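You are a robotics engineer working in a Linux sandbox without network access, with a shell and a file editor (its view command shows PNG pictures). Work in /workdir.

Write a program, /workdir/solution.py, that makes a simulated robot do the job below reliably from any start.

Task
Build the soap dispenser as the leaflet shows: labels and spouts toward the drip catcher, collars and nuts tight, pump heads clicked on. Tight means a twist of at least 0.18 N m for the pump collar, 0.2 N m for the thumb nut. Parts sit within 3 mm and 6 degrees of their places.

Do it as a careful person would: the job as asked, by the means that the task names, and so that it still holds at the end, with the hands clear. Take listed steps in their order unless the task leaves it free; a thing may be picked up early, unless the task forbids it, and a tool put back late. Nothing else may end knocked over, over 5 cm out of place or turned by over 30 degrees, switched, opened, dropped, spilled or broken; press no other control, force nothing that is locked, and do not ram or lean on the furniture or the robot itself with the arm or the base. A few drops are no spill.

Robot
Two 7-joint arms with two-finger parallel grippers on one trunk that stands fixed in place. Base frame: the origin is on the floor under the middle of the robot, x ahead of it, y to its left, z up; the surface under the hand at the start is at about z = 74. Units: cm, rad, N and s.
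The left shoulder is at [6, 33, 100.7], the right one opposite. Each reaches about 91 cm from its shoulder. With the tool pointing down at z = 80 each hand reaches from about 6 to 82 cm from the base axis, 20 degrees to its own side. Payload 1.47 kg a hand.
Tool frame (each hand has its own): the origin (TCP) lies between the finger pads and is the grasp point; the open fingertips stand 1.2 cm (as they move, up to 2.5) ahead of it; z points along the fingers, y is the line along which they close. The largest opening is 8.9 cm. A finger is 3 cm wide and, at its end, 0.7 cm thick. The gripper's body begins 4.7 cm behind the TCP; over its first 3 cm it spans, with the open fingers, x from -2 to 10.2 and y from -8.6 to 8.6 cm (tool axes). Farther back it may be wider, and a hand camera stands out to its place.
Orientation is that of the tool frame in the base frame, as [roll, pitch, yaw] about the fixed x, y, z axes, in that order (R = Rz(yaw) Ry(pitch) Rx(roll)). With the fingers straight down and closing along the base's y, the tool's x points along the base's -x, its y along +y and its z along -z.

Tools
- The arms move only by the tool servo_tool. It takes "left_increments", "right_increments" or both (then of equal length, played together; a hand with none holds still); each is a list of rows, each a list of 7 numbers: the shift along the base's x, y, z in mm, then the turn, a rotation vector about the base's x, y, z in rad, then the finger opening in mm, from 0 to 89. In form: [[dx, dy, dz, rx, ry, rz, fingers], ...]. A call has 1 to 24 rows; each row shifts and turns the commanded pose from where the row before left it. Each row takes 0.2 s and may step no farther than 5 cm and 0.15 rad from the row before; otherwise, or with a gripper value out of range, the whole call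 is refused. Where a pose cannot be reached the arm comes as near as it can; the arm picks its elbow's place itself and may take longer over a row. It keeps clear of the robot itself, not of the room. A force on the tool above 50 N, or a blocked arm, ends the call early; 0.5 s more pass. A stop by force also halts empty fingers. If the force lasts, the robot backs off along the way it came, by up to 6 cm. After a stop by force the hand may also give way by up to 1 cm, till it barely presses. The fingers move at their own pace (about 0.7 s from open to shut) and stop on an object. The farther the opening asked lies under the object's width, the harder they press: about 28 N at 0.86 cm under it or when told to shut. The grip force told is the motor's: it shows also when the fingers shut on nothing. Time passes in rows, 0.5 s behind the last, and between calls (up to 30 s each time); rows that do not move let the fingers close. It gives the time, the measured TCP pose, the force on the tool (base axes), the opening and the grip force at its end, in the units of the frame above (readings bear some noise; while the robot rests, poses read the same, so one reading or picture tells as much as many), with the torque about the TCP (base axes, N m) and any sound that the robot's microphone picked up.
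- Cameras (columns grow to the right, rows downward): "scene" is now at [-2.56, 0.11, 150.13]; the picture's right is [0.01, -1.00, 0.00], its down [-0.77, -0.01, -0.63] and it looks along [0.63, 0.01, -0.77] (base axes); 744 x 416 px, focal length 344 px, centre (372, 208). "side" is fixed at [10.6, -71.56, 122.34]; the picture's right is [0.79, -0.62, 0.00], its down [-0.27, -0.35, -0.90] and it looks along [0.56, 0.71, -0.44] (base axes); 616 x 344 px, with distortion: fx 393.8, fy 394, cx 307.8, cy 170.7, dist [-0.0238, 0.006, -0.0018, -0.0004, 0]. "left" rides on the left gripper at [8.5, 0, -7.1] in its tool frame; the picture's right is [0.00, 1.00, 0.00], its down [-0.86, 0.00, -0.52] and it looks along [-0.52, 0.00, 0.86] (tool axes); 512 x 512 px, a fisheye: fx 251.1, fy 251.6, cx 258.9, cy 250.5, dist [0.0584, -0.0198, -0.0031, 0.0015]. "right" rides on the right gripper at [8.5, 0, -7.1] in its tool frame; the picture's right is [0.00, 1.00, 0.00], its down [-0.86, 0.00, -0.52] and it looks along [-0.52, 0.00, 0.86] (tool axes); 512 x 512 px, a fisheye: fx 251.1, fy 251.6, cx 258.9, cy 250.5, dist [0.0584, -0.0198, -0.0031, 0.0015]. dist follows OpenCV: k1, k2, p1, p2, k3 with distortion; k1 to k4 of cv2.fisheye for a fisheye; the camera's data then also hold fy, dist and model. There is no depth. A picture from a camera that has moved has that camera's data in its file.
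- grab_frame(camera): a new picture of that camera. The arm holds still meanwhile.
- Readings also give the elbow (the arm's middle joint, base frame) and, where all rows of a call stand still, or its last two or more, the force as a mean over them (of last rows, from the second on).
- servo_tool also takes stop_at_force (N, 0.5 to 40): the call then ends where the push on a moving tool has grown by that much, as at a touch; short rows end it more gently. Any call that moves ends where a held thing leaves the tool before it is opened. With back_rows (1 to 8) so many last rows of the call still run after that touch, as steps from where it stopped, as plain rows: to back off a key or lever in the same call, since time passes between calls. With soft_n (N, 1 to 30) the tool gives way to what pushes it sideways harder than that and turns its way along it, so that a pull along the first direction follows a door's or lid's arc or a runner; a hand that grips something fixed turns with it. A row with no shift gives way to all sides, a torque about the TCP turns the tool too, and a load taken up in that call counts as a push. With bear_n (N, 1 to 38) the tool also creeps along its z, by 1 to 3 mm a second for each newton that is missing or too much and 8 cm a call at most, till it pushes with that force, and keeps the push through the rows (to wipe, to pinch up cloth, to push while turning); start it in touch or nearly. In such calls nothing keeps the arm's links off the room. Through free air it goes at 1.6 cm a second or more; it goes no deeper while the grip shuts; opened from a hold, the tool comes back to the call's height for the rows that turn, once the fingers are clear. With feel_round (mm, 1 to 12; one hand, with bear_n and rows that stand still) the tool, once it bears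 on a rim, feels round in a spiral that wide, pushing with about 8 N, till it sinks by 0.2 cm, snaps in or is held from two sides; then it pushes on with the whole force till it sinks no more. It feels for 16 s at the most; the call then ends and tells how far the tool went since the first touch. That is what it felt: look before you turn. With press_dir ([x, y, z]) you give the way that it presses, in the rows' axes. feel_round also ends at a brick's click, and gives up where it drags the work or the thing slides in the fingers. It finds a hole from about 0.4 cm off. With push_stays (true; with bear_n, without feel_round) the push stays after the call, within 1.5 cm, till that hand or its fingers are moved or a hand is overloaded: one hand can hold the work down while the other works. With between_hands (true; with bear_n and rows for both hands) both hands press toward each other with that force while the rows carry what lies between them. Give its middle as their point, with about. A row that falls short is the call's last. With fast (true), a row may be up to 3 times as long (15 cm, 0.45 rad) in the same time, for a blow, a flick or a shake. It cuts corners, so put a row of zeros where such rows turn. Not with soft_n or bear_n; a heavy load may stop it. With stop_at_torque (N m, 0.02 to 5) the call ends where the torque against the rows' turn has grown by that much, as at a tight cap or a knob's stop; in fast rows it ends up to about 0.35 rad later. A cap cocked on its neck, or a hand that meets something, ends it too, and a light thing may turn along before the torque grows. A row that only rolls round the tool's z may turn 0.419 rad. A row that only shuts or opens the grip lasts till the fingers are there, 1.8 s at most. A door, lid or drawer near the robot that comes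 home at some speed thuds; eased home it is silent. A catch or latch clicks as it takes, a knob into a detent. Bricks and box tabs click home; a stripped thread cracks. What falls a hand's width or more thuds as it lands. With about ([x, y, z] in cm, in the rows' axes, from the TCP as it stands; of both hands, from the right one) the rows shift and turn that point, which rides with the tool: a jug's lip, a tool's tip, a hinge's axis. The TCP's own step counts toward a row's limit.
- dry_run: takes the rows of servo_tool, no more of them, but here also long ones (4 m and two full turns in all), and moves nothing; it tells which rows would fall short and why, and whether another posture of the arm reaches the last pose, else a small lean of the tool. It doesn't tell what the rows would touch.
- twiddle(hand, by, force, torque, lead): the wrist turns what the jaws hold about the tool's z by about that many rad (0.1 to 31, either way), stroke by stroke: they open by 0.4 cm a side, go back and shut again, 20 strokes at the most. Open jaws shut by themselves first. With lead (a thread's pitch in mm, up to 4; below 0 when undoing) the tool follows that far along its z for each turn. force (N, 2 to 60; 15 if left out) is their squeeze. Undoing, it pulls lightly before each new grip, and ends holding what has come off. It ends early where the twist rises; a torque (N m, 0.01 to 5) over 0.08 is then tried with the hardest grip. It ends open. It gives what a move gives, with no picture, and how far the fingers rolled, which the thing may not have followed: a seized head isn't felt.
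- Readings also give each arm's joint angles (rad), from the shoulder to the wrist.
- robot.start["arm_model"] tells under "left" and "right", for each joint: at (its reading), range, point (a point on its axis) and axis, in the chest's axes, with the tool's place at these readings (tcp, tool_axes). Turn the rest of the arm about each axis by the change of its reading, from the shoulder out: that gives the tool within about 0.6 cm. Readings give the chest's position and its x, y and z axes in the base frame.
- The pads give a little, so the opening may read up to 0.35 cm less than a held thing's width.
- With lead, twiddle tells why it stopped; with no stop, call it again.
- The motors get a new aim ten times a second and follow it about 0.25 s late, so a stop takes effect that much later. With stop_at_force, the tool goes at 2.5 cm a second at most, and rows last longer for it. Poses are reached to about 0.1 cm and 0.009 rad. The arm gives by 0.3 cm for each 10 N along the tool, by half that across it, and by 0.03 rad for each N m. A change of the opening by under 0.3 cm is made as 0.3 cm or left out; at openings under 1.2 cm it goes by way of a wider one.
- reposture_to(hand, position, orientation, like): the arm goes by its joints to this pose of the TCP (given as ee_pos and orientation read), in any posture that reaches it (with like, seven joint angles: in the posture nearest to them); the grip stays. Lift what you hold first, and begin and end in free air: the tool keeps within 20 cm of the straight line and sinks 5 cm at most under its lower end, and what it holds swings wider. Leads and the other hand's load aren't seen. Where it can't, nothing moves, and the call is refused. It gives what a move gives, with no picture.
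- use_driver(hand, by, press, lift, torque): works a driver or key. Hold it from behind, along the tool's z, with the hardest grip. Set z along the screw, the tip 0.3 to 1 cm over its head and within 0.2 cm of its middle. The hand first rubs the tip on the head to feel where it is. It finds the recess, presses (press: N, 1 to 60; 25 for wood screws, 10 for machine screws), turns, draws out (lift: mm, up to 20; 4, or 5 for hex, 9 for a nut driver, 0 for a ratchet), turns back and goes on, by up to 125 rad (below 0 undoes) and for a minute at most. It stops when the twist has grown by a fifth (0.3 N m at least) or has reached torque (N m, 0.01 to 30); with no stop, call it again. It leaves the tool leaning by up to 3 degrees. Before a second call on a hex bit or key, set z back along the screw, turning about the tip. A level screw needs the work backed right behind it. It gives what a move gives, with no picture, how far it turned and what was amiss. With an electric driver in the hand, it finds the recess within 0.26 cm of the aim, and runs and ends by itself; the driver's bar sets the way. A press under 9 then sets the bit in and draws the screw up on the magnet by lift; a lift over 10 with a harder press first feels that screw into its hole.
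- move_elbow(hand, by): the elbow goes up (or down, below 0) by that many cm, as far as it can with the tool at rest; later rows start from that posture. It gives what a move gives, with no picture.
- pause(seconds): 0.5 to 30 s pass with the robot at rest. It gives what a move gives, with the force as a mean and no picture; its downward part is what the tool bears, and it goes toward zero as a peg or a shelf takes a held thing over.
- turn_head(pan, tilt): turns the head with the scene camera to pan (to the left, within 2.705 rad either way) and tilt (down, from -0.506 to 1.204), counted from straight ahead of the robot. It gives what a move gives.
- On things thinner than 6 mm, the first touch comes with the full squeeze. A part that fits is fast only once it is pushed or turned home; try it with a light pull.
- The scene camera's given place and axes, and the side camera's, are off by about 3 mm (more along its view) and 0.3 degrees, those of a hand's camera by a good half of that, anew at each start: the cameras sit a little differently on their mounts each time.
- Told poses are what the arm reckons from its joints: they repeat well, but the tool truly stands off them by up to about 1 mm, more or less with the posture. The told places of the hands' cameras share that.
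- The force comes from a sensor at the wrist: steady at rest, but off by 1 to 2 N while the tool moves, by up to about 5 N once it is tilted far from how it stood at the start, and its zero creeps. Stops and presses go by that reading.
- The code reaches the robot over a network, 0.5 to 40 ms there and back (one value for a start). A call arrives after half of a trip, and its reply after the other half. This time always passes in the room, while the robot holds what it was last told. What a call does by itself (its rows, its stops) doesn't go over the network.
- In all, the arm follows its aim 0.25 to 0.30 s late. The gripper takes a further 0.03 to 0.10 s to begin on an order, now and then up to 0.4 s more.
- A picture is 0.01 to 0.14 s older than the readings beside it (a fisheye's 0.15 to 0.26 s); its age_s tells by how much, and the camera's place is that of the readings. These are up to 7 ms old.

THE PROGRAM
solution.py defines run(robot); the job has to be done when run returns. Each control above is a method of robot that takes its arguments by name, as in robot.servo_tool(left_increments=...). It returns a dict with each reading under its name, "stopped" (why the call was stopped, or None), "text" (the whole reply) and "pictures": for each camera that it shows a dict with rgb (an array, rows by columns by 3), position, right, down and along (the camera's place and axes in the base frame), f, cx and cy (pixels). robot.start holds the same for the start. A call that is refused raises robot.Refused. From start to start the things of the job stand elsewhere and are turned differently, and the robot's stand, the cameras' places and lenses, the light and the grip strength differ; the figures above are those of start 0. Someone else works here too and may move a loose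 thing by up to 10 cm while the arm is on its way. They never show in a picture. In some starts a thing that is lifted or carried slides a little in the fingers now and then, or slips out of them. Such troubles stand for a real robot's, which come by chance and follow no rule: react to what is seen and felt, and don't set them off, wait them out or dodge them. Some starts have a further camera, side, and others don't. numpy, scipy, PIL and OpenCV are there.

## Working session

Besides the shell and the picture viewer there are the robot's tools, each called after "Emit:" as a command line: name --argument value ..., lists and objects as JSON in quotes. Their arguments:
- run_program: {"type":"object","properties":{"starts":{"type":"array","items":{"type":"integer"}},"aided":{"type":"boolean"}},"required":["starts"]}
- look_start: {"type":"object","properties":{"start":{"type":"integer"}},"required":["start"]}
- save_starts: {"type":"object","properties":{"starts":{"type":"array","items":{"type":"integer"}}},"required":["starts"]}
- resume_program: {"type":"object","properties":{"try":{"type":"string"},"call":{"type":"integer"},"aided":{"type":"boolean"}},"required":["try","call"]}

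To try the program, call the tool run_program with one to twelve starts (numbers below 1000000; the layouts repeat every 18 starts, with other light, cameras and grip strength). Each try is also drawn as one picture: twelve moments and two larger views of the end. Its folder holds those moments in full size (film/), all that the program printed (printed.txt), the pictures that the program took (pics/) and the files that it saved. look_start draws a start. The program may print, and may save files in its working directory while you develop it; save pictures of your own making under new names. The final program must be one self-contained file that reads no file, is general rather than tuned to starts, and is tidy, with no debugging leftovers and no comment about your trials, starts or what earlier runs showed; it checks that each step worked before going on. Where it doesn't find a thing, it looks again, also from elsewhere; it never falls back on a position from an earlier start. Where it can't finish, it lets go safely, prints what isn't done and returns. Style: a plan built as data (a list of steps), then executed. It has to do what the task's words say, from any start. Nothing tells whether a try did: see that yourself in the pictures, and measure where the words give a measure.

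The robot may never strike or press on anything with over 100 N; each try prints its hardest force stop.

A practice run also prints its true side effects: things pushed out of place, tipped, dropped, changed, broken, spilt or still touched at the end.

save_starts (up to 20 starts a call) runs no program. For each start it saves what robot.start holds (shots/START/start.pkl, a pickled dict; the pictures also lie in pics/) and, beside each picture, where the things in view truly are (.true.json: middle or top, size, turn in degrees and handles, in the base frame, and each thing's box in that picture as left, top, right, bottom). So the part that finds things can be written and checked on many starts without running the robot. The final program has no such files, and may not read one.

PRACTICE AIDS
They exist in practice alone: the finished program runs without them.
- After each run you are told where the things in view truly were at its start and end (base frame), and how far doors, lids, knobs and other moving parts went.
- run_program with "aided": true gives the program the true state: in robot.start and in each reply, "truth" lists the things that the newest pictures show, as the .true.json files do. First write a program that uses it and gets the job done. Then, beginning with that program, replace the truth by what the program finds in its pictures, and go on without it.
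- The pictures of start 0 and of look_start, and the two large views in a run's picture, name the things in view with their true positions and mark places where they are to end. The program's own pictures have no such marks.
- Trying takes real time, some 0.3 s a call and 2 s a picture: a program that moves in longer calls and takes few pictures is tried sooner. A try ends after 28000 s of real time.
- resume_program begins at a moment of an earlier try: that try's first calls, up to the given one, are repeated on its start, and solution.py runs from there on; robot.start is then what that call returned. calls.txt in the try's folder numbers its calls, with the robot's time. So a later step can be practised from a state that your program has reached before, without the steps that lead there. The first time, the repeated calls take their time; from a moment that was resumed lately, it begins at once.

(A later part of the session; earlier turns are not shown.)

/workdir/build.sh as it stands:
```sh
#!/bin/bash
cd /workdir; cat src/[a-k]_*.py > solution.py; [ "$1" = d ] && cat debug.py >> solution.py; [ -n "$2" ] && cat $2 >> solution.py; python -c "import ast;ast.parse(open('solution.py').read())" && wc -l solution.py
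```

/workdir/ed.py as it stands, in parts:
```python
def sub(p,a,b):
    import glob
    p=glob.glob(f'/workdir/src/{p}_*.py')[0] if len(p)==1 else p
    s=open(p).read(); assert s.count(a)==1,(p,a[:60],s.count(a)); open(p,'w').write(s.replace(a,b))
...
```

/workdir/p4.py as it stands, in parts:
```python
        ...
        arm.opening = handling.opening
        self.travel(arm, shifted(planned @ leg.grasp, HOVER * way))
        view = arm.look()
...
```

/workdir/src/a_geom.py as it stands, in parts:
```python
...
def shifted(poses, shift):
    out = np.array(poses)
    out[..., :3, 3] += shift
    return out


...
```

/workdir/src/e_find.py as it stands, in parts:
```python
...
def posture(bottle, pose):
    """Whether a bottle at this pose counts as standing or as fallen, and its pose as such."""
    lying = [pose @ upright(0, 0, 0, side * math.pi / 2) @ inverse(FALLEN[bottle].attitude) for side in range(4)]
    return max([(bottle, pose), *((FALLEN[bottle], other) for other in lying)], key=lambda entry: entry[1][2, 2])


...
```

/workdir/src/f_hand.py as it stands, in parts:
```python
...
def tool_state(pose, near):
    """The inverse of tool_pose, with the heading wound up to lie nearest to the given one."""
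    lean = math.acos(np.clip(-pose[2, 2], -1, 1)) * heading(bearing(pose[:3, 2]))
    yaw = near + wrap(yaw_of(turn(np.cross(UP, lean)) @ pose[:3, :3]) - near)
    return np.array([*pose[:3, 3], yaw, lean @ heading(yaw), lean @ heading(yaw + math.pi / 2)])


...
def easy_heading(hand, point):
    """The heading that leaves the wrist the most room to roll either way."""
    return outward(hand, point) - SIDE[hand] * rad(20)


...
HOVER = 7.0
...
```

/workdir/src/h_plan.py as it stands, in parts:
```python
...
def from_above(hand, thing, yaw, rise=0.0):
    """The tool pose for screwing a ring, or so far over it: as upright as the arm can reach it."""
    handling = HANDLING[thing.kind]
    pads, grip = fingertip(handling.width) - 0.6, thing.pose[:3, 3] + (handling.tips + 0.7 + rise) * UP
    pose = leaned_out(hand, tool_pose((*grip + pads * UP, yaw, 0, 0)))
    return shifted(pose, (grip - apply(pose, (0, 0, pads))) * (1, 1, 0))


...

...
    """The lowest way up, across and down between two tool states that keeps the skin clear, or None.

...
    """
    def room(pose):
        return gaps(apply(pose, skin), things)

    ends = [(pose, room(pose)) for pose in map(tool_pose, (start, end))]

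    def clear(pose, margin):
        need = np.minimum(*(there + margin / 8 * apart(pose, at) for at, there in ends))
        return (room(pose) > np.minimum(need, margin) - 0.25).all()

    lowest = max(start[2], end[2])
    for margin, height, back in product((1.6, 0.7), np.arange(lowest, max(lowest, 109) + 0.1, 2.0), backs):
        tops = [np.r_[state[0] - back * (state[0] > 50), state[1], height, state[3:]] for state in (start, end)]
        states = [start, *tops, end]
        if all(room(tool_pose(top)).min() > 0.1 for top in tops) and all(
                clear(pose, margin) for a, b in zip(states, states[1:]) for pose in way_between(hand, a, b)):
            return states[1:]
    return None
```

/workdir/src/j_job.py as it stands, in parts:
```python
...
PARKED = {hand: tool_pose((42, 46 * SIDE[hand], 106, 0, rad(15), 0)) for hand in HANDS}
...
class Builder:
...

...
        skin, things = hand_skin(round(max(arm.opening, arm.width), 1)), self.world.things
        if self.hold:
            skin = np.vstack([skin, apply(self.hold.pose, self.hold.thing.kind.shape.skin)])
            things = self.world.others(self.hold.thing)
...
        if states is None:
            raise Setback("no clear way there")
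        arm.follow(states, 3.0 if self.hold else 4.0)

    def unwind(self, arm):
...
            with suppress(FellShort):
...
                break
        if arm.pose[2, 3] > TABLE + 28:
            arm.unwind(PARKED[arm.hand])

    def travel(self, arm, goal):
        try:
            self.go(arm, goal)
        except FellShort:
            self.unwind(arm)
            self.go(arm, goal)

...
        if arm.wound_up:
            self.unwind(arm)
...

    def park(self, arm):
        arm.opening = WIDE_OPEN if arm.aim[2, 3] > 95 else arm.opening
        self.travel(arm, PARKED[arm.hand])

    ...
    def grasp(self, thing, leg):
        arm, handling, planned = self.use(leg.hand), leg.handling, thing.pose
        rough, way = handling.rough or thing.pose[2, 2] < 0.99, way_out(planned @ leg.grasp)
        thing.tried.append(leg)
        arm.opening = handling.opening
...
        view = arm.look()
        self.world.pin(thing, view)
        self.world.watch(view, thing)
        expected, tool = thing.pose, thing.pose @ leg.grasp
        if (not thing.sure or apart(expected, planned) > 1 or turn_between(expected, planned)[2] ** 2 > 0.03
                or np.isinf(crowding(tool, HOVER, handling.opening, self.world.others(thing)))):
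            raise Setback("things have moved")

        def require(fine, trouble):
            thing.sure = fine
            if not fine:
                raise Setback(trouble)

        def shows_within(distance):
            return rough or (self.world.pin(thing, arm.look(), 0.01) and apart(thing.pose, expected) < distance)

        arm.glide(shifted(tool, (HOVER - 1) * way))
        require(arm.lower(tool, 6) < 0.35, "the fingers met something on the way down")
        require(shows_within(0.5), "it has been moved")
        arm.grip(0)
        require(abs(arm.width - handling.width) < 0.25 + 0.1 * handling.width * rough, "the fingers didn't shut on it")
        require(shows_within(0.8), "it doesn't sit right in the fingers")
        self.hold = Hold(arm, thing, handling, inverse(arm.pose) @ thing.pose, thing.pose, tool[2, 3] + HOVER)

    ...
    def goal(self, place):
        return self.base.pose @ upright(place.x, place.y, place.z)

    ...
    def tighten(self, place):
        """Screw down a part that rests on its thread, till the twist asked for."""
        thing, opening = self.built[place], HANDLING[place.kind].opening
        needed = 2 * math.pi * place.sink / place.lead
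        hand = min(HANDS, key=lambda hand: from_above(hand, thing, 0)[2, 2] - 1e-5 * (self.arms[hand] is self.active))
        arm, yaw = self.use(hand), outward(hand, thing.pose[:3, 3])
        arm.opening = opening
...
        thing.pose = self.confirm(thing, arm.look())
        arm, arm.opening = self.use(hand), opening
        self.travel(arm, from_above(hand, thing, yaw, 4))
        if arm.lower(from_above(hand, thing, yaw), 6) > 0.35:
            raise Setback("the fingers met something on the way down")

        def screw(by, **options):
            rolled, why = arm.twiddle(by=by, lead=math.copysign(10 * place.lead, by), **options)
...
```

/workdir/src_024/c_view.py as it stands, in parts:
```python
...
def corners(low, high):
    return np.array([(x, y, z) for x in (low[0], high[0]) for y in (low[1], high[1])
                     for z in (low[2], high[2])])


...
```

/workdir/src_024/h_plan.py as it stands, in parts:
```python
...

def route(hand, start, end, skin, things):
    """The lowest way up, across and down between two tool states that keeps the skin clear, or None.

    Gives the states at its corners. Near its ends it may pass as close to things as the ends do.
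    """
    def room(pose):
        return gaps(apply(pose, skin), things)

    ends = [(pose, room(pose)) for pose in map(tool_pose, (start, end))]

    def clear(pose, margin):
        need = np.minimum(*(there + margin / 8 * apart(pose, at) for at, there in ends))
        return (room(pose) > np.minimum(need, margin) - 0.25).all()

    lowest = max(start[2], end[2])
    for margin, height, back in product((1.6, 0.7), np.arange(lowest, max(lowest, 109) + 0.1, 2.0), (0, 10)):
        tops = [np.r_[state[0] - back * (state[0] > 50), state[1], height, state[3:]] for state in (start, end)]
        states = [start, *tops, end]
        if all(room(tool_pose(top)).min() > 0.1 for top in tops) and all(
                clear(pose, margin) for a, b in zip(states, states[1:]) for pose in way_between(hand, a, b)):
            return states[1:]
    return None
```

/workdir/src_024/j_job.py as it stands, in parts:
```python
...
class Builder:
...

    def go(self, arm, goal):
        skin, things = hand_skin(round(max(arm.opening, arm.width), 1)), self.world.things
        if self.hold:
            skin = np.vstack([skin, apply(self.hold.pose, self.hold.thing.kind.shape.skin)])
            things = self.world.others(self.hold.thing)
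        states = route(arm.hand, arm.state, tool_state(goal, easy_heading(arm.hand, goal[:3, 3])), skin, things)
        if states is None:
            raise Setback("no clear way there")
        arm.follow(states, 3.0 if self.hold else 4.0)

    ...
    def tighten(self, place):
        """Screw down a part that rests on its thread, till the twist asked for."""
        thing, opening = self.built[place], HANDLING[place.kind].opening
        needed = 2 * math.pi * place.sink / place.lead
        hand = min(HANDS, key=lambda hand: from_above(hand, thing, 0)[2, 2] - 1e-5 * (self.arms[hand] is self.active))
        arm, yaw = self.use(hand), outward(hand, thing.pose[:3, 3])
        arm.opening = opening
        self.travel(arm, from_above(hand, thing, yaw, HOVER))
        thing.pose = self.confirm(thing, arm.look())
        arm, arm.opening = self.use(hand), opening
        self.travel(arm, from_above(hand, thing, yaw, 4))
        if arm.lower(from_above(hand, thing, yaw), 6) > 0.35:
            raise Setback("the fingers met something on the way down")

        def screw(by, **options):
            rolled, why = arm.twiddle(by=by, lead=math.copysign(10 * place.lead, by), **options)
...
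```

```bash
cd /workdir && cat ed.py && python - <<'E'
from ed import *
sub('h','''def route(hand, start, end, skin, things):
    """The lowest way up, across and down between two tool states that keeps the skin clear, or None.

    Gives the states at its corners. Near its ends it may pass as close to things as the ends do.
    """''','''def route(hand, start, end, skin, things, backs):
    """The lowest way up, across and down between two tool states that keeps the skin clear, or None.

    Gives the states at its corners, which are drawn toward the robot by one of the backs. Near its ends the
    way may pass as close to things as the ends do.
    """''')
sub('h','''max(lowest, 109) + 0.1, 2.0), (0, 10)):''','''max(lowest, 109) + 0.1, 2.0), backs):''')
sub('j','''    def go(self, arm, goal):''','''    def go(self, arm, goal, backs=(0, 10)):''')
sub('j','''        states = route(arm.hand, arm.state, tool_state(goal, easy_heading(arm.hand, goal[:3, 3])), skin, things)
''','''        end = tool_state(goal, easy_heading(arm.hand, goal[:3, 3]))
        states = route(arm.hand, arm.state, end, skin, things, backs)
''')
sub('j','''        with suppress(FellShort):
            self.go(arm, PARKED[arm.hand])
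        if arm.pose''','''        """Get out of a twisted posture. An arm with a joint at its end may only rise while drawing back."""
        for backs in ((0, 10), (10, 15)):
            with suppress(FellShort):
                self.go(arm, PARKED[arm.hand], backs)
                break
        if arm.pose''')
sub('j','''    def park(self, arm):''','''    def approach(self, arm, goal):
        """Travel there, so as to arrive in a plain posture."""
        self.travel(arm, goal)
        if arm.wound_up:
            self.unwind(arm)
            self.travel(arm, goal)

    def park(self, arm):''')
sub('j','''        self.travel(arm, shifted(planned @ leg.grasp, HOVER * way))''','''        self.approach(arm, shifted(planned @ leg.grasp, HOVER * way))''')
sub('j','''        self.travel(arm, from_above(hand, thing, yaw, HOVER))''','''        self.approach(arm, from_above(hand, thing, yaw, HOVER))''')
E
grep -n "route(" src/*.py debug.py mock.py; ./build.sh d; cat debug.py; cat lg.sh ev.py
```

```text
def sub(p,a,b):
    import glob
    p=glob.glob(f'/workdir/src/{p}_*.py')[0] if len(p)==1 else p
    s=open(p).read(); assert s.count(a)==1,(p,a[:60],s.count(a)); open(p,'w').write(s.replace(a,b))
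def between(p,a,z,b):
    """replace from the start of a up to (not including) z"""
    import glob
    p=glob.glob(f'/workdir/src/{p}_*.py')[0] if len(p)==1 else p
    s=open(p).read(); assert s.count(a)==1,(p,a[:60],s.count(a)); i=s.index(a); j=s.index(z,i+1) if z else len(s)
    open(p,'w').write(s[:i]+b+s[j:])
src/h_plan.py:140:def route(hand, start, end, skin, things, backs):
src/j_job.py:57:        states = route(arm.hand, arm.state, end, skin, things, backs)
2131 solution.py


# ================= DEBUG ADD-ON =================
import pickle as _pk, time as _tm, traceback as _tb, builtins as _bi
np.set_printoptions(precision=2, suppress=True, linewidth=200)
_LOG = open('log.txt', 'w'); _S = dict(n=0, truth=None, b=None, calls=0)
_KN = {v: k for k, v in list(globals().items()) if isinstance(v, Kind)}
_KN.update({v: f'FALLEN[{_KN[k]}]' for k, v in FALLEN.items()})
def _log(*a): _bi.print(*a, file=_LOG, flush=True)
def _clock(): return _S['b'].arms['left'].readings['clock'] if _S['b'] else 0
def print(*a):
    _log(f'## {_clock()}', *a)
    if not str(a[0]).startswith(('put', 'keep', 'tighten', 'aim', '  rolled')):
        if (a[0], _S.get('step')) != _S.get('last') or 'slipped' in a[0]: _bi.print(int(_clock()), str(_S.get('step'))[4:-9], ' '.join(map(str, a))[:60].replace('  again:', '-'))
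        _S['last'] = (a[0], _S.get('step'))
    elif a[0][0] != ' ': _S['step'] = a[0]
def _fp(p): return f'({p[0,3]:.2f},{p[1,3]:.2f},{p[2,3]:.2f} y{math.degrees(yaw_of(p)):.1f} t{math.degrees(math.acos(min(1,abs(p[2,2])))):.1f})'
class _Robot:
    def __init__(s, r): s._r = r; s.start = r.start; s.Refused = r.Refused
    def __getattr__(s, name):
        def call(**k):
            rep = getattr(s._r, name)(**k); _S['calls'] += 1
            if name == 'grab_frame':
                _S['truth'] = rep.get('truth'); _S['n'] += 1; b = _S['b']; pic = rep['pictures'][k['camera']]
                arm = b.arms.get(k['camera'])
                _pk.dump(dict(pic={**pic, 'rgb': cv2.imencode('.png', np.asarray(pic['rgb']))[1]}, tool=arm and arm.pose, width=arm and arm.width, mount=arm and arm.mount, truth=rep.get('truth'),
                              things=[(t.name, _KN[t.kind], t.pose, t.loose, t.sure) for t in b.world.things],
                              hold=b.hold and (b.hold.thing.name, b.hold.pose, None)), open(f'v{_S["n"]:03d}.pkl', 'wb'))
                _log(f'[{_S["calls"]}] look v{_S["n"]:03d} {k["camera"]}')
            elif name != 'turn_head':
                h = k.get('hand') or ('left' if 'left_increments' in k else 'right'); rows = k.get(h + '_increments', []); k = {a: b for a, b in k.items() if a not in ('position', 'orientation', 'like')}
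                f = lambda v: ','.join(f'{x:g}' for x in v)
                st = tool_state(frame(rep[h + '_ee_pos'], Rotation.from_euler('xyz', rep[h + '_orientation']).as_matrix()), 0)
                extra = [l[:150] for l in rep['text'].split('\n') if not l.startswith(('left_', 'right_', 'chest', 'head pan', 'clock', 'left joints', 'right joints', 'stops so far'))]
                extra = [l.replace("the force on the tool changed by as much as was asked", 'TOUCH').split('; the commanded')[0] for l in extra]
                j = rep[h + '_joint angles']
                _log(f'[{_S["calls"]}] {rep["clock"]} {h[0]} {name[:5]} n{len(rows)}', ' '.join(f'{a[:4]}={b:.3g}' for a, b in k.items() if 'incr' not in a and a not in ('hand', 'press_dir')), 'p', f(rep[h + '_ee_pos']), 'a', f(np.degrees(st[3:]).round(1)),
                     'F', f(rep[h + '_ft_force']), 'w', rep[h + '_grip_width'], 'j', f(np.round(j, 1)), 'e', round(rep[h + '_elbow'][2]), *extra)
            return rep
        return call
def _true(thing):
    T = [t for t in _S['truth'] or [] if thing.name.split()[-1] in t['name']]
    if not T: return ''
    t = min(T, key=lambda t: math.hypot(t['centre'][0] - thing.pose[0, 3], t['centre'][1] - thing.pose[1, 3]))
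    return f"TRUE {t['centre'][:2]} z{t['foot_top_z']} y{(t['yaw'] + 270) % 360 - 180} t{t['tilt']}"
def _wrap(owner, name, after):
    old = getattr(owner, name) if owner else globals()[name]
    def new(*a, **k):
        t = _tm.process_time(); out = old(*a, **k); after(out, _tm.process_time() - t, *a, **k); return out
    setattr(owner, name, new) if owner else globals().__setitem__(name, new)
_ex0 = examine
_wrap(None, 'examine', lambda o, t, kind, *a: _S.__setitem__('ex', o))
_wrap(World, 'pin', lambda o, t, w, th, *v: _log(f'   pin {th.name} {o} m{_S["ex"][0]:.2f} s{_S["ex"][1]:.2f}', _fp(_S['ex'][2]), _true(th)))
_wrap(World, 'refind', lambda o, t, w, th, *a: _log(f'   refind {th.name} {o} {"FALLEN" if th.kind.standing else ""} {t:.0f}s', _fp(th.pose), _true(th)))
_wrap(World, 'read_label', lambda o, t, w, th, *a: _log(f'   label {th.name} {o}', _fp(th.pose), _true(th)))
_wrap(World, 'discover', lambda o, t, w, n, kind, *a, **k: _log(f'   discover {n} {o} {t:.1f}s', *[_fp(x.pose) for x in w.of(kind)]))
_wrap(Builder, 'confirm', lambda o, t, b, th, v: _log(f'   confirm {th.name} m{_S["ex"][0]:.2f} s{_S["ex"][1]:.2f}', _fp(th.pose), '->', _fp(o), _true(th)))
def _based(o, t, b, th, v):
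    m, sh, p = _ex0(BASE, b.base.pose, b.world.screened(v, BASE, b.base.pose, b.base)); _log(f'   base m{m:.2f} s{sh:.2f}', _fp(p))
_wrap(Builder, 'confirm', _based)
_wrap(Planner, 'toward', lambda o, t, p, g: _log(f'   plan {p.thing.name} {t:.1f}s', o and f'{o.cost:.1f} {o.hand[0]} {o.last} {_fp(o.goal)} {np.degrees(tool_state(p.thing.pose @ o.grasp, 0)[3:]).round()} {np.degrees(tool_state(o.goal @ o.grasp, 0)[3]):.0f}'))
_wrap(None, 'calibrate', lambda o, t, *a: _log('   calibrate', _fp(o[0]), *[(h, m[:3, 3], Rotation.from_matrix(m[:3, :3]).as_rotvec() * 1000) for h, m in o[1].items()]))
_wrap(None, 'sinking', lambda o, t, kind, *a: _log(f'   sinking {_KN[kind]} {o:.2f}'))
_wrap(Builder, 'follow_slide', lambda o, t, b, v: _log('   held', b.hold.thing.name, 'SLID' if o else '', _fp(b.hold.thing.pose), _true(b.hold.thing)))
_wrap(Builder, 'find_label', lambda o, t, b, th: _log(f'   find_label {th.name} {o} {t:.1f}s'))
_wrap(Arm, 'lower', lambda o, t, a, g, *r: _log(f'   lower over {o:.2f} goal', g[:3, 3]))
_bi0 = Builder.__init__
def _init(b, robot): _bi0(b, robot); _S['b'] = b
Builder.__init__ = _init
_run = run
def run(robot):
    try: _run(_Robot(robot))
    except Exception:
        _log(_tb.format_exc()); raise
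    _bi.print('cpu', round(_tm.process_time()))
#!/bin/bash
# lg.sh run start t0 t1 [width] : compact log between two robot times (J=1 keeps the joints)
R='s/ j [-0-9.,]* e [0-9]*//'; [ -n "$J" ] && R='s/XX//'
awk -v a=$3 -v b=$4 '{ if ($1 ~ /^\[/ && $2 ~ /^[0-9.]+$/) t=$2; if (t>=a && t<=b) print }' runs/$(printf %03d $1)_start$2/log.txt | sed -e 's/ servo / /' -e "$R" -e 's/stopped in row/row/; s/ (\(left\|right\) hand)//; s/^\[[0-9]*\] look/  look/; s/^\[[0-9]*\] //' | cut -c1-${5:-170}
import re,sys,glob
run=int(sys.argv[1])
for s in sys.argv[2].split(','):
    L=open(f'runs/{run:03d}_start{s}/log.txt').read().split('\n'); t=0; v=''; on=False; lo,hi=(float(x) for x in (sys.argv[3:5] or (0,1e9)))
    print('== start',s)
    for i,l in enumerate(L):
        m=re.match(r'\[\d+\] ([\d.]+) ',l)
        if m: t=float(m.group(1))
        m=re.search(r'look (v\d+)',l)
        if m: v=m.group(1)
        if not lo<=t<=hi: continue
        nxt=' '.join(x for x in L[i+1:i+2])
        if l.startswith("##") and l==globals().get("prev"): continue
        if l.startswith("##"): prev=l
        if ("again" in l or 'SKIP' in l or (l.startswith('   refind') and ' True' in l) or (l.startswith('   pin') and 'again' in nxt) or (l.startswith('   held') and 'SLID' in l)):
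            l=re.sub(r'\.\d\d?(?= |\))','',l) if 'TRUE' not in l else l
            print(v,re.sub(r'\s+',' ',l.replace('conditioner','cond').replace('drip catcher','catcher').replace('body wash','wash').replace(' True',''))[:135])
```

Emit:
run_program --starts '[1,9,10,15,16,17,2,3,7,12,13]' --aided true

```text
start 1: the program ran to its end; ended at 1543 s after 498 calls; force stops 0; side effects: none; picture: runs/029_start1/film.png
truly, at the start (base frame, cm): shampoo bottle middle [68.9, 18.2, 79.5], turned -87.0 degrees; pump tube middle [73.4, -34.0, 81.3], turned 82.0 degrees; conditioner bottle middle [47.1, 16.5, 79.5], turned 42.0 degrees; pump tube middle [72.6, -39.5, 81.3], turned 82.0 degrees; body wash bottle middle [63.9, 31.6, 79.5], turned -16.0 degrees; pump tube middle [71.9, -44.9, 81.3], turned 82.0 degrees; lock bar middle [77.2, -2.7, 74.4], turned -104.0 degrees; drip catcher middle [34.8, -3.7, 74.8], turned 124.0 degrees; pump collar middle [57.4, -37.8, 75.2], turned 64.0 degrees; pump head middle [49.3, -33.9, 75.4], turned -116.0 degrees; pump collar middle [54.6, -43.5, 75.2], turned 64.0 degrees; pump head middle [46.5, -39.6, 75.4], turned -116.0 degrees; pump collar middle [51.9, -49.3, 75.2], turned 64.0 degrees; pump head middle [43.7, -45.4, 75.4], turned -116.0 degrees; thumb nut middle [48.5, -54.0, 75.1], turned 64.0 degrees; thumb nut middle [41.3, -50.5, 75.1], turned 64.0 degrees
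truly, at the end (base frame, cm): shampoo bottle middle [65.0, -3.0, 80.7], turned -90.0 degrees; pump tube middle [65.0, -3.0, 83.4], turned 111.0 degrees; conditioner bottle middle [65.0, -10.0, 80.7], turned -90.0 degrees; pump tube middle [65.0, -9.9, 83.4], turned 113.0 degrees; body wash bottle middle [65.0, -17.0, 80.7], turned -90.0 degrees; pump tube middle [65.1, -16.9, 83.4], turned 98.0 degrees; lock bar middle [65.0, -10.1, 85.0], turned -90.0 degrees; drip catcher middle [58.9, -10.0, 76.0], turned 90.0 degrees; pump collar middle [65.0, -17.0, 85.9], turned 105.0 degrees; pump head middle [63.1, -17.0, 90.0], turned -90.0 degrees; pump collar middle [65.0, -3.0, 85.9], turned 100.0 degrees; pump head middle [63.0, -9.9, 90.1], turned -92.0 degrees; pump collar middle [65.0, -10.0, 85.9], turned 81.0 degrees; pump head middle [63.0, -2.9, 90.1], turned -91.0 degrees; thumb nut middle [65.0, -22.5, 86.1], turned 28.0 degrees; thumb nut middle [64.9, 2.5, 86.1], turned 34.0 degrees
112 the drip catcher - it slipped out of the fingers
253 the conditioner bottle - it slipped out of the fingers
360 the body wash bottle - it slipped out of the fingers
500 the body wash bottle see that the drip catcher is still seated
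1542 the spout of the body  The dispenser is built.
cpu 48

start 9: the program ran to its end; ended at 1363 s after 400 calls; force stops 0; side effects: none; picture: runs/029_start9/film.png
truly, at the start (base frame, cm): shampoo bottle middle [74.2, 23.0, 79.5], turned -11.0 degrees; pump tube middle [74.3, -19.5, 81.3], turned 83.0 degrees; conditioner bottle middle [79.4, 37.1, 79.5], turned 43.0 degrees; pump tube middle [73.6, -25.0, 81.3], turned 83.0 degrees; body wash bottle middle [52.5, 40.6, 79.5], turned 2.0 degrees; pump tube middle [72.9, -30.5, 81.3], turned 83.0 degrees; lock bar middle [61.7, 35.8, 74.4], turned -92.0 degrees; drip catcher middle [43.9, 11.4, 74.8], turned -166.0 degrees; pump collar middle [62.6, -24.8, 75.2], turned 86.0 degrees; pump head middle [53.6, -24.1, 75.4], turned -94.0 degrees; pump collar middle [62.1, -31.2, 75.2], turned 86.0 degrees; pump head middle [53.1, -30.5, 75.4], turned -94.0 degrees; pump collar middle [61.6, -37.6, 75.2], turned 86.0 degrees; pump head middle [52.6, -36.9, 75.4], turned -94.0 degrees; thumb nut middle [60.2, -43.2, 75.1], turned 86.0 degrees; thumb nut middle [52.2, -42.6, 75.1], turned 86.0 degrees
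truly, at the end (base frame, cm): shampoo bottle middle [69.9, 7.1, 80.7], turned -90.0 degrees; pump tube middle [70.0, -6.9, 83.4], turned 99.0 degrees; conditioner bottle middle [69.9, 0.1, 80.7], turned -89.0 degrees; pump tube middle [70.0, 0.1, 83.4], turned 97.0 degrees; body wash bottle middle [69.9, -6.9, 80.7], turned -90.0 degrees; pump tube middle [70.0, 7.1, 83.4], turned 112.0 degrees; lock bar middle [70.0, 0.1, 85.0], turned -90.0 degrees; drip catcher middle [63.9, 0.2, 76.0], turned -90.0 degrees; pump collar middle [69.9, -6.9, 85.9], turned 41.0 degrees; pump head middle [68.0, -6.9, 90.0], turned -90.0 degrees; pump collar middle [69.9, 7.1, 85.9], turned 100.0 degrees; pump head middle [68.0, 7.2, 90.0], turned -91.0 degrees; pump collar middle [69.9, 0.1, 85.9], turned 116.0 degrees; pump head middle [68.0, 0.1, 90.0], turned -91.0 degrees; thumb nut middle [70.0, 12.5, 86.1], turned 107.0 degrees; thumb nut middle [69.9, -12.5, 86.1], turned 33.0 degrees
264 the body wash bottle see that the drip catcher is still seated
1021 the left thumb nut - it has been moved
1362 the spout of the body  The dispenser is built.
cpu 38

start 10: the program ran to its end; ended at 1426 s after 439 calls; force stops 0; side effects: none; picture: runs/029_start10/film.png
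truly, at the start (base frame, cm): shampoo bottle middle [83.8, 47.2, 79.5], turned 139.0 degrees; pump tube middle [75.1, -19.0, 81.3], turned 76.0 degrees; conditioner bottle middle [38.5, 24.7, 79.5], turned 170.0 degrees; pump tube middle [73.8, -24.4, 81.3], turned 76.0 degrees; body wash bottle middle [78.8, 36.5, 79.5], turned -134.0 degrees; pump tube middle [72.5, -29.7, 81.3], turned 76.0 degrees; lock bar middle [64.5, 39.6, 74.4], turned -94.0 degrees; drip catcher middle [51.9, 38.6, 74.8], turned -89.0 degrees; pump collar middle [54.6, -17.2, 75.2], turned 107.0 degrees; pump head middle [46.0, -19.9, 75.4], turned -73.0 degrees; pump collar middle [56.5, -23.3, 75.2], turned 107.0 degrees; pump head middle [47.9, -26.0, 75.4], turned -73.0 degrees; pump collar middle [58.4, -29.4, 75.2], turned 107.0 degrees; pump head middle [49.8, -32.1, 75.4], turned -73.0 degrees; thumb nut middle [59.2, -35.2, 75.1], turned 107.0 degrees; thumb nut middle [51.5, -37.6, 75.1], turned 107.0 degrees
truly, at the end (base frame, cm): shampoo bottle middle [65.0, 12.0, 80.7], turned -89.0 degrees; pump tube middle [65.0, -1.9, 83.4], turned 92.0 degrees; conditioner bottle middle [65.0, 5.0, 80.7], turned -89.0 degrees; pump tube middle [65.1, 5.0, 83.4], turned 92.0 degrees; body wash bottle middle [65.0, -2.0, 80.7], turned -89.0 degrees; pump tube middle [65.0, 12.0, 83.4], turned 122.0 degrees; lock bar middle [65.1, 5.1, 85.0], turned -90.0 degrees; drip catcher middle [58.9, 5.0, 76.0], turned -90.0 degrees; pump collar middle [65.0, -2.0, 85.9], turned 103.0 degrees; pump head middle [63.0, -1.9, 90.0], turned -90.0 degrees; pump collar middle [65.0, 12.0, 85.9], turned 123.0 degrees; pump head middle [63.1, 5.0, 90.0], turned -90.0 degrees; pump collar middle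 [65.0, 5.0, 85.9], turned 126.0 degrees; pump head middle [63.0, 12.0, 90.0], turned -91.0 degrees; thumb nut middle [65.0, -7.5, 86.1], turned 47.0 degrees; thumb nut middle [65.0, 17.5, 86.1], turned 36.0 degrees
112 the drip catcher - it has been moved
152 the drip catcher - it slipped out of the fingers
354 the body wash bottle see that the drip catcher is still seated
1426 the spout of the body  The dispenser is built.
cpu 41

start 15: the program ran to its end; ended at 1337 s after 384 calls; force stops 0; side effects: none; picture: runs/029_start15/film.png
truly, at the start (base frame, cm): shampoo bottle middle [78.2, 12.0, 79.5], turned 31.0 degrees; pump tube middle [73.6, -25.2, 81.3], turned 89.0 degrees; conditioner bottle middle [78.1, -6.1, 79.5], turned 124.0 degrees; pump tube middle [73.4, -30.6, 81.3], turned 89.0 degrees; body wash bottle middle [73.1, 23.3, 79.5], turned -126.0 degrees; pump tube middle [73.3, -36.1, 81.3], turned 89.0 degrees; lock bar middle [47.9, 20.9, 74.4], turned -103.0 degrees; drip catcher middle [74.6, 41.0, 74.8], turned 138.0 degrees; pump collar middle [60.7, -21.3, 75.2], turned 98.0 degrees; pump head middle [51.8, -22.6, 75.4], turned -82.0 degrees; pump collar middle [61.6, -27.6, 75.2], turned 98.0 degrees; pump head middle [52.7, -28.9, 75.4], turned -82.0 degrees; pump collar middle [62.6, -34.0, 75.2], turned 98.0 degrees; pump head middle [53.7, -35.3, 75.4], turned -82.0 degrees; thumb nut middle [62.4, -39.7, 75.1], turned 98.0 degrees; thumb nut middle [54.5, -40.9, 75.1], turned 98.0 degrees
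truly, at the end (base frame, cm): shampoo bottle middle [65.0, 7.0, 80.7], turned -90.0 degrees; pump tube middle [65.1, -6.9, 83.4], turned 104.0 degrees; conditioner bottle middle [65.0, 0.1, 80.7], turned -90.0 degrees; pump tube middle [65.0, 0.1, 83.4], turned 105.0 degrees; body wash bottle middle [65.0, -6.9, 80.7], turned -90.0 degrees; pump tube middle [65.0, 7.0, 83.4], turned 112.0 degrees; lock bar middle [65.0, -0.1, 85.0], turned -90.0 degrees; drip catcher middle [58.9, 0.0, 76.0], turned 90.0 degrees; pump collar middle [65.0, -6.9, 85.9], turned 113.0 degrees; pump head middle [63.1, -6.9, 90.0], turned -90.0 degrees; pump collar middle [65.0, 7.0, 85.9], turned 111.0 degrees; pump head middle [63.0, 7.0, 90.0], turned -90.0 degrees; pump collar middle [65.0, 0.1, 85.9], turned 93.0 degrees; pump head middle [63.0, 0.1, 90.0], turned -90.0 degrees; thumb nut middle [65.0, -12.5, 86.1], turned 37.0 degrees; thumb nut middle [65.0, 12.5, 86.1], turned 39.0 degrees
292 the body wash bottle see that the drip catcher is still seated
1336 the spout of the body  The dispenser is built.
cpu 39

start 16: the program ran to its end; ended at 1345 s after 393 calls; force stops 0; side effects: none; picture: runs/029_start16/film.png
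truly, at the start (base frame, cm): shampoo bottle middle [74.1, 43.5, 79.5], turned -98.0 degrees; pump tube middle [74.5, -21.8, 81.3], turned 105.0 degrees; conditioner bottle middle [44.4, 7.7, 79.5], turned -82.0 degrees; pump tube middle [75.9, -27.1, 81.3], turned 105.0 degrees; body wash bottle middle [37.2, 17.5, 79.5], turned -130.0 degrees; pump tube middle [77.4, -32.4, 81.3], turned 105.0 degrees; lock bar middle [78.3, 21.9, 74.4], turned -95.0 degrees; drip catcher middle [56.3, 50.1, 74.8], turned -167.0 degrees; pump collar middle [60.6, -21.6, 75.2], turned 89.0 degrees; pump head middle [51.6, -21.5, 75.4], turned -91.0 degrees; pump collar middle [60.5, -28.0, 75.2], turned 89.0 degrees; pump head middle [51.5, -27.9, 75.4], turned -91.0 degrees; pump collar middle [60.5, -34.4, 75.2], turned 89.0 degrees; pump head middle [51.5, -34.3, 75.4], turned -91.0 degrees; thumb nut middle [59.4, -40.1, 75.1], turned 89.0 degrees; thumb nut middle [51.4, -40.0, 75.1], turned 89.0 degrees
truly, at the end (base frame, cm): shampoo bottle middle [65.0, 12.1, 80.7], turned -90.0 degrees; pump tube middle [65.0, 12.0, 83.4], turned 137.0 degrees; conditioner bottle middle [64.9, 5.1, 80.7], turned -89.0 degrees; pump tube middle [65.0, 5.1, 83.4], turned 121.0 degrees; body wash bottle middle [65.0, -1.9, 80.7], turned -89.0 degrees; pump tube middle [64.9, -1.9, 83.4], turned 136.0 degrees; lock bar middle [64.9, 5.0, 85.0], turned -90.0 degrees; drip catcher middle [58.8, 5.0, 76.0], turned 90.0 degrees; pump collar middle [65.0, -1.9, 85.9], turned 103.0 degrees; pump head middle [63.0, 12.0, 90.1], turned -88.0 degrees; pump collar middle [65.0, 12.1, 85.9], turned 101.0 degrees; pump head middle [63.0, 5.1, 90.0], turned -91.0 degrees; pump collar middle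 [64.9, 5.1, 85.9], turned 95.0 degrees; pump head middle [63.0, -1.9, 90.0], turned -91.0 degrees; thumb nut middle [64.9, 17.6, 86.1], turned 31.0 degrees; thumb nut middle [65.0, -7.4, 86.1], turned 46.0 degrees
252 the body wash bottle see that the drip catcher is still seated
1344 the spout of the body  The dispenser is built.
cpu 38

start 17: the program ran to its end; ended at 1372 s after 403 calls; force stops 0; side effects: none; picture: runs/029_start17/film.png
truly, at the start (base frame, cm): shampoo bottle middle [53.1, 40.6, 79.5], turned 148.0 degrees; pump tube middle [67.6, -30.1, 81.3], turned 88.0 degrees; conditioner bottle middle [78.9, 11.7, 79.5], turned 54.0 degrees; pump tube middle [67.5, -35.6, 81.3], turned 88.0 degrees; body wash bottle middle [87.0, 25.6, 79.5], turned -125.0 degrees; pump tube middle [67.3, -41.1, 81.3], turned 88.0 degrees; lock bar middle [65.6, 31.0, 74.4], turned -72.0 degrees; drip catcher middle [46.0, 7.5, 74.8], turned 98.0 degrees; pump collar middle [53.9, -20.6, 75.2], turned 95.0 degrees; pump head middle [44.9, -21.4, 75.4], turned -85.0 degrees; pump collar middle [54.5, -26.9, 75.2], turned 95.0 degrees; pump head middle [45.5, -27.7, 75.4], turned -85.0 degrees; pump collar middle [55.0, -33.3, 75.2], turned 95.0 degrees; pump head middle [46.1, -34.1, 75.4], turned -85.0 degrees; thumb nut middle [54.6, -39.1, 75.1], turned 95.0 degrees; thumb nut middle [46.6, -39.8, 75.1], turned 95.0 degrees
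truly, at the end (base frame, cm): shampoo bottle middle [70.0, 7.1, 80.7], turned -90.0 degrees; pump tube middle [70.0, -6.9, 83.4], turned 104.0 degrees; conditioner bottle middle [70.0, 0.0, 80.7], turned -90.0 degrees; pump tube middle [70.0, 7.1, 83.4], turned 117.0 degrees; body wash bottle middle [70.0, -6.9, 80.7], turned -89.0 degrees; pump tube middle [70.1, 0.0, 83.4], turned 110.0 degrees; lock bar middle [69.9, 0.0, 85.0], turned -90.0 degrees; drip catcher middle [63.9, 0.0, 76.0], turned 90.0 degrees; pump collar middle [70.0, 7.1, 85.9], turned 127.0 degrees; pump head middle [68.0, 7.1, 90.0], turned -90.0 degrees; pump collar middle [70.0, 0.0, 85.9], turned 110.0 degrees; pump head middle [68.1, 0.0, 90.0], turned -90.0 degrees; pump collar middle [70.0, -6.9, 85.9], turned 116.0 degrees; pump head middle [68.1, -6.9, 90.1], turned -90.0 degrees; thumb nut middle [70.0, -12.5, 86.1], turned 31.0 degrees; thumb nut middle [70.0, 12.5, 86.1], turned 40.0 degrees
269 the body wash bottle see that the drip catcher is still seated
1371 the spout of the body  The dispenser is built.
cpu 38

start 2: the program ran to its end; ended at 1303 s after 394 calls; force stops 0; side effects: none; picture: runs/029_start2/film.png
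truly, at the start (base frame, cm): shampoo bottle middle [77.8, 27.5, 79.5], turned -18.0 degrees; pump tube middle [71.5, -21.3, 81.3], turned 76.0 degrees; conditioner bottle middle [75.0, 3.8, 79.5], turned 68.0 degrees; pump tube middle [70.2, -26.6, 81.3], turned 76.0 degrees; body wash bottle middle [41.7, 25.5, 79.5], turned -58.0 degrees; pump tube middle [68.9, -32.0, 81.3], turned 76.0 degrees; lock bar middle [58.2, 30.2, 74.4], turned -59.0 degrees; drip catcher middle [43.8, 3.5, 74.8], turned -79.0 degrees; pump collar middle [57.3, -23.4, 75.2], turned 79.0 degrees; pump head middle [48.5, -21.6, 75.4], turned -101.0 degrees; pump collar middle [56.1, -29.6, 75.2], turned 79.0 degrees; pump head middle [47.3, -27.9, 75.4], turned -101.0 degrees; pump collar middle [54.9, -35.9, 75.2], turned 79.0 degrees; pump head middle [46.0, -34.2, 75.4], turned -101.0 degrees; thumb nut middle [52.8, -41.3, 75.1], turned 79.0 degrees; thumb nut middle [45.0, -39.8, 75.1], turned 79.0 degrees
truly, at the end (base frame, cm): shampoo bottle middle [65.0, 7.0, 80.7], turned -89.0 degrees; pump tube middle [64.9, -6.9, 83.4], turned 90.0 degrees; conditioner bottle middle [65.0, 0.0, 80.7], turned -90.0 degrees; pump tube middle [65.0, 0.1, 83.4], turned 92.0 degrees; body wash bottle middle [65.0, -7.0, 80.7], turned -91.0 degrees; pump tube middle [65.0, 7.0, 83.4], turned 108.0 degrees; lock bar middle [65.0, 0.0, 85.0], turned -90.0 degrees; drip catcher middle [58.9, 0.1, 76.0], turned -90.0 degrees; pump collar middle [65.0, -7.0, 85.9], turned 52.0 degrees; pump head middle [62.9, -6.9, 90.0], turned -90.0 degrees; pump collar middle [65.0, 7.0, 85.9], turned 112.0 degrees; pump head middle [63.0, 7.1, 90.0], turned -92.0 degrees; pump collar middle [65.0, 0.0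, 85.9], turned 91.0 degrees; pump head middle [63.0, 0.1, 90.0], turned -91.0 degrees; thumb nut middle [64.9, -12.5, 86.1], turned 32.0 degrees; thumb nut middle [65.0, 12.5, 86.1], turned 36.0 degrees
225 the body wash bottle - it slipped out of the fingers
278 the body wash bottle see that the drip catcher is still seated
1303 the spout of the body  The dispenser is built.
cpu 41

start 3: the program ran to its end; ended at 1563 s after 493 calls; force stops 0; side effects: none; picture: runs/029_start3/film.png
truly, at the start (base frame, cm): shampoo bottle middle [81.7, 29.4, 79.5], turned 29.0 degrees; pump tube middle [68.6, -15.8, 81.3], turned 96.0 degrees; conditioner bottle middle [66.9, 26.4, 79.5], turned 152.0 degrees; pump tube middle [69.2, -21.2, 81.3], turned 96.0 degrees; body wash bottle middle [75.3, 1.7, 79.5], turned -134.0 degrees; pump tube middle [69.8, -26.7, 81.3], turned 96.0 degrees; lock bar middle [57.6, 38.2, 74.4], turned -87.0 degrees; drip catcher middle [36.4, 18.4, 74.8], turned 82.0 degrees; pump collar middle [58.3, -16.1, 75.2], turned 88.0 degrees; pump head middle [49.3, -15.8, 75.4], turned -92.0 degrees; pump collar middle [58.0, -22.5, 75.2], turned 88.0 degrees; pump head middle [49.0, -22.2, 75.4], turned -92.0 degrees; pump collar middle [57.8, -28.9, 75.2], turned 88.0 degrees; pump head middle [48.8, -28.6, 75.4], turned -92.0 degrees; thumb nut middle [56.6, -34.6, 75.1], turned 88.0 degrees; thumb nut middle [48.6, -34.3, 75.1], turned 88.0 degrees
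truly, at the end (base frame, cm): shampoo bottle middle [65.0, 12.0, 80.7], turned -89.0 degrees; pump tube middle [64.9, 12.0, 83.4], turned 125.0 degrees; conditioner bottle middle [65.0, 5.0, 80.7], turned -89.0 degrees; pump tube middle [64.9, 5.0, 83.4], turned 114.0 degrees; body wash bottle middle [65.0, -1.9, 80.7], turned -90.0 degrees; pump tube middle [65.0, -1.9, 83.4], turned 112.0 degrees; lock bar middle [65.0, 5.1, 85.0], turned -90.0 degrees; drip catcher middle [58.9, 5.0, 76.0], turned 90.0 degrees; pump collar middle [65.0, -1.9, 85.9], turned 40.0 degrees; pump head middle [63.0, -1.9, 90.0], turned -90.0 degrees; pump collar middle [65.0, 12.0, 85.9], turned 120.0 degrees; pump head middle [62.9, 12.0, 90.0], turned -88.0 degrees; pump collar middle [65.0, 5.0, 85.9], turned 91.0 degrees; pump head middle [63.0, 5.1, 90.0], turned -91.0 degrees; thumb nut middle [65.0, 17.5, 86.1], turned 13.0 degrees; thumb nut middle [65.0, -7.5, 86.1], turned 42.0 degrees
177 the shampoo bottle - it slipped out of the fingers
366 the conditioner bottle - it slipped out of the fingers
516 the body wash bottle see that the drip catcher is still seated
1563 the spout of the body  The dispenser is built.
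cpu 50

start 7: the program ran to its end; ended at 1499 s after 462 calls; force stops 0; side effects: none; picture: runs/029_start7/film.png
truly, at the start (base frame, cm): shampoo bottle middle [75.3, 30.8, 79.5], turned 83.0 degrees; pump tube middle [81.4, -18.0, 81.3], turned 86.0 degrees; conditioner bottle middle [72.2, 18.2, 79.5], turned -28.0 degrees; pump tube middle [81.0, -23.5, 81.3], turned 86.0 degrees; body wash bottle middle [47.1, 7.8, 79.5], turned -71.0 degrees; pump tube middle [80.7, -29.0, 81.3], turned 86.0 degrees; lock bar middle [64.0, 26.1, 74.4], turned -88.0 degrees; drip catcher middle [39.8, 24.1, 74.8], turned 8.0 degrees; pump collar middle [61.2, -29.7, 75.2], turned 94.0 degrees; pump head middle [52.2, -30.3, 75.4], turned -86.0 degrees; pump collar middle [61.6, -36.1, 75.2], turned 94.0 degrees; pump head middle [52.7, -36.7, 75.4], turned -86.0 degrees; pump collar middle [62.1, -42.5, 75.2], turned 94.0 degrees; pump head middle [53.1, -43.1, 75.4], turned -86.0 degrees; thumb nut middle [61.4, -48.2, 75.1], turned 94.0 degrees; thumb nut middle [53.5, -48.8, 75.1], turned 94.0 degrees
truly, at the end (base frame, cm): shampoo bottle middle [70.0, 2.1, 80.7], turned -89.0 degrees; pump tube middle [70.0, -11.9, 83.4], turned 86.0 degrees; conditioner bottle middle [70.0, -5.0, 80.7], turned -89.0 degrees; pump tube middle [70.0, -5.0, 83.4], turned 102.0 degrees; body wash bottle middle [70.0, -12.0, 80.7], turned -90.0 degrees; pump tube middle [70.0, 2.1, 83.4], turned 116.0 degrees; lock bar middle [70.1, -4.9, 85.0], turned -90.0 degrees; drip catcher middle [64.0, -5.0, 76.0], turned -90.0 degrees; pump collar middle [70.0, -12.0, 85.9], turned 111.0 degrees; pump head middle [68.0, -11.9, 90.0], turned -90.0 degrees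; pump collar middle [70.0, 2.1, 85.9], turned 110.0 degrees; pump head middle [68.0, 2.1, 90.0], turned -90.0 degrees; pump collar middle [70.0, -5.0, 85.9], turned 112.0 degrees; pump head middle [68.0, -5.0, 90.0], turned -90.0 degrees; thumb nut middle [70.0, -17.5, 86.1], turned 55.0 degrees; thumb nut middle [70.0, 7.5, 86.1], turned 35.0 degrees
157 the shampoo bottle - it slipped out of the fingers
236 the shampoo bottle - it slipped out of the fingers
445 the body wash bottle see that the drip catcher is still seated
1499 the spout of the body  The dispenser is built.
cpu 46

start 12: the program ran to its end; ended at 2070 s after 816 calls; force stops 0; side effects: none; picture: runs/029_start12/film.png
truly, at the start (base frame, cm): shampoo bottle middle [77.1, 40.9, 79.5], turned -136.0 degrees; pump tube middle [80.0, -27.3, 81.3], turned 55.0 degrees; conditioner bottle middle [75.2, 28.8, 79.5], turned 118.0 degrees; pump tube middle [76.8, -31.8, 81.3], turned 55.0 degrees; body wash bottle middle [78.7, -2.6, 79.5], turned -99.0 degrees; pump tube middle [73.6, -36.3, 81.3], turned 55.0 degrees; lock bar middle [63.4, 38.8, 74.4], turned 98.0 degrees; drip catcher middle [50.1, 1.7, 74.8], turned 101.0 degrees; pump collar middle [54.8, -18.5, 75.2], turned 89.0 degrees; pump head middle [45.8, -18.4, 75.4], turned -91.0 degrees; pump collar middle [54.7, -24.9, 75.2], turned 89.0 degrees; pump head middle [45.7, -24.8, 75.4], turned -91.0 degrees; pump collar middle [54.7, -31.3, 75.2], turned 89.0 degrees; pump head middle [45.7, -31.2, 75.4], turned -91.0 degrees; thumb nut middle [53.6, -37.0, 75.1], turned 89.0 degrees; thumb nut middle [45.6, -36.9, 75.1], turned 89.0 degrees
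truly, at the end (base frame, cm): shampoo bottle middle [70.0, 7.0, 80.7], turned -89.0 degrees; pump tube middle [70.0, 0.1, 83.4], turned 71.0 degrees; conditioner bottle middle [70.0, 0.0, 80.7], turned -89.0 degrees; pump tube middle [69.9, -6.9, 83.4], turned 72.0 degrees; body wash bottle middle [70.0, -7.0, 80.7], turned -89.0 degrees; pump tube middle [70.0, 7.0, 83.4], turned 86.0 degrees; lock bar middle [70.1, 0.0, 85.0], turned 90.0 degrees; drip catcher middle [63.9, 0.0, 76.0], turned 90.0 degrees; pump collar middle [70.0, 7.0, 85.9], turned 104.0 degrees; pump head middle [45.8, -18.4, 75.4], turned -91.0 degrees; pump collar middle [70.0, 0.0, 85.9], turned 92.0 degrees; pump head middle [45.7, -24.8, 75.4], turned -91.0 degrees; pump collar middle [70.0, -7.0, 85.9], turned 88.0 degrees; pump head middle [54.0, 22.1, 75.0], turned -50.0 degrees; thumb nut middle [70.0, -12.5, 86.1], turned 46.0 degrees; thumb nut middle [46.2, -38.7, 75.6], turned 125.0 degrees
230 the shampoo bottle - the shampoo doesn't go down to its seat
267 the shampoo bottle - it slipped out of the fingers
444 the body wash bottle see that the drip catcher is still seated
1199 the left thumb nut - it slipped out of the fingers
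1280 the left thumb nut - the fingers met something on the way down
1343 the left thumb nut - the thumb nut isn't to be seen
2064 the left thumb nut Stopped: the thumb nut isn't to be seen
2069 the left thumb nut Not done: put the left thumb nut in place; tighten the left 
cpu 100

start 13: the program ran to its end; ended at 1530 s after 588 calls; force stops 1, the hardest at 50 N; side effects: none; picture: runs/029_start13/film.png
truly, at the start (base frame, cm): shampoo bottle middle [46.4, 35.7, 79.5], turned 32.0 degrees; pump tube middle [78.3, -13.7, 81.3], turned 86.0 degrees; conditioner bottle middle [77.4, 36.3, 79.5], turned -85.0 degrees; pump tube middle [77.9, -19.2, 81.3], turned 86.0 degrees; body wash bottle middle [72.4, 26.2, 79.5], turned -100.0 degrees; pump tube middle [77.6, -24.7, 81.3], turned 86.0 degrees; lock bar middle [63.6, 36.2, 74.4], turned -92.0 degrees; drip catcher middle [44.8, 23.3, 74.8], turned -180.0 degrees; pump collar middle [63.0, -23.0, 75.2], turned 80.0 degrees; pump head middle [54.1, -21.5, 75.4], turned -100.0 degrees; pump collar middle [61.9, -29.3, 75.2], turned 80.0 degrees; pump head middle [53.0, -27.8, 75.4], turned -100.0 degrees; pump collar middle [60.8, -35.7, 75.2], turned 80.0 degrees; pump head middle [51.9, -34.1, 75.4], turned -100.0 degrees; thumb nut middle [58.9, -41.1, 75.1], turned 80.0 degrees; thumb nut middle [51.0, -39.7, 75.1], turned 80.0 degrees
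truly, at the end (base frame, cm): shampoo bottle middle [62.1, 5.3, 80.7], turned -79.0 degrees; pump tube middle [63.5, -1.5, 83.4], turned 124.0 degrees; conditioner bottle middle [63.4, -1.5, 80.7], turned -79.0 degrees; pump tube middle [62.1, 5.3, 83.4], turned 127.0 degrees; body wash bottle middle [64.8, -8.4, 80.7], turned -79.0 degrees; pump tube middle [64.8, -8.4, 83.4], turned 119.0 degrees; lock bar middle [63.5, -1.4, 85.0], turned -79.0 degrees; drip catcher middle [57.4, -2.5, 76.0], turned 101.0 degrees; pump collar middle [64.8, -8.4, 85.9], turned 121.0 degrees; pump head middle [54.1, -21.5, 75.4], turned -100.0 degrees; pump collar middle [62.1, 5.3, 85.9], turned 118.0 degrees; pump head middle [53.0, -27.8, 75.4], turned -100.0 degrees; pump collar middle [63.4, -1.5, 85.9], turned 115.0 degrees; pump head middle [51.9, -34.1, 75.4], turned -100.0 degrees; thumb nut middle [65.9, -13.7, 86.1], turned 47.0 degrees; thumb nut middle [61.2, 33.2, 74.7], turned -111.0 degrees
246 the body wash bottle see that the drip catcher is still seated
270 the shampoo tube - it slipped out of the fingers
367 the body wash tube - things have moved
1057 the left thumb nut - it slipped out of the fingers
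1129 the left thumb nut - the thumb nut didn't stay where it was put
1278 the left thumb nut - it slipped out of the fingers
1319 the left thumb nut - stopped in row 17 (right hand): the force on the to
1341 the left thumb nut - the thumb nut doesn't go down to its seat
1501 the left thumb nut Stopped: the thumb nut doesn't go down to its seat
1518 the left thumb nut   while clearing: the thumb nut doesn't go down to its seat
1529 the left thumb nut Not done: put the left thumb nut in place; tighten the left 
cpu 68
```

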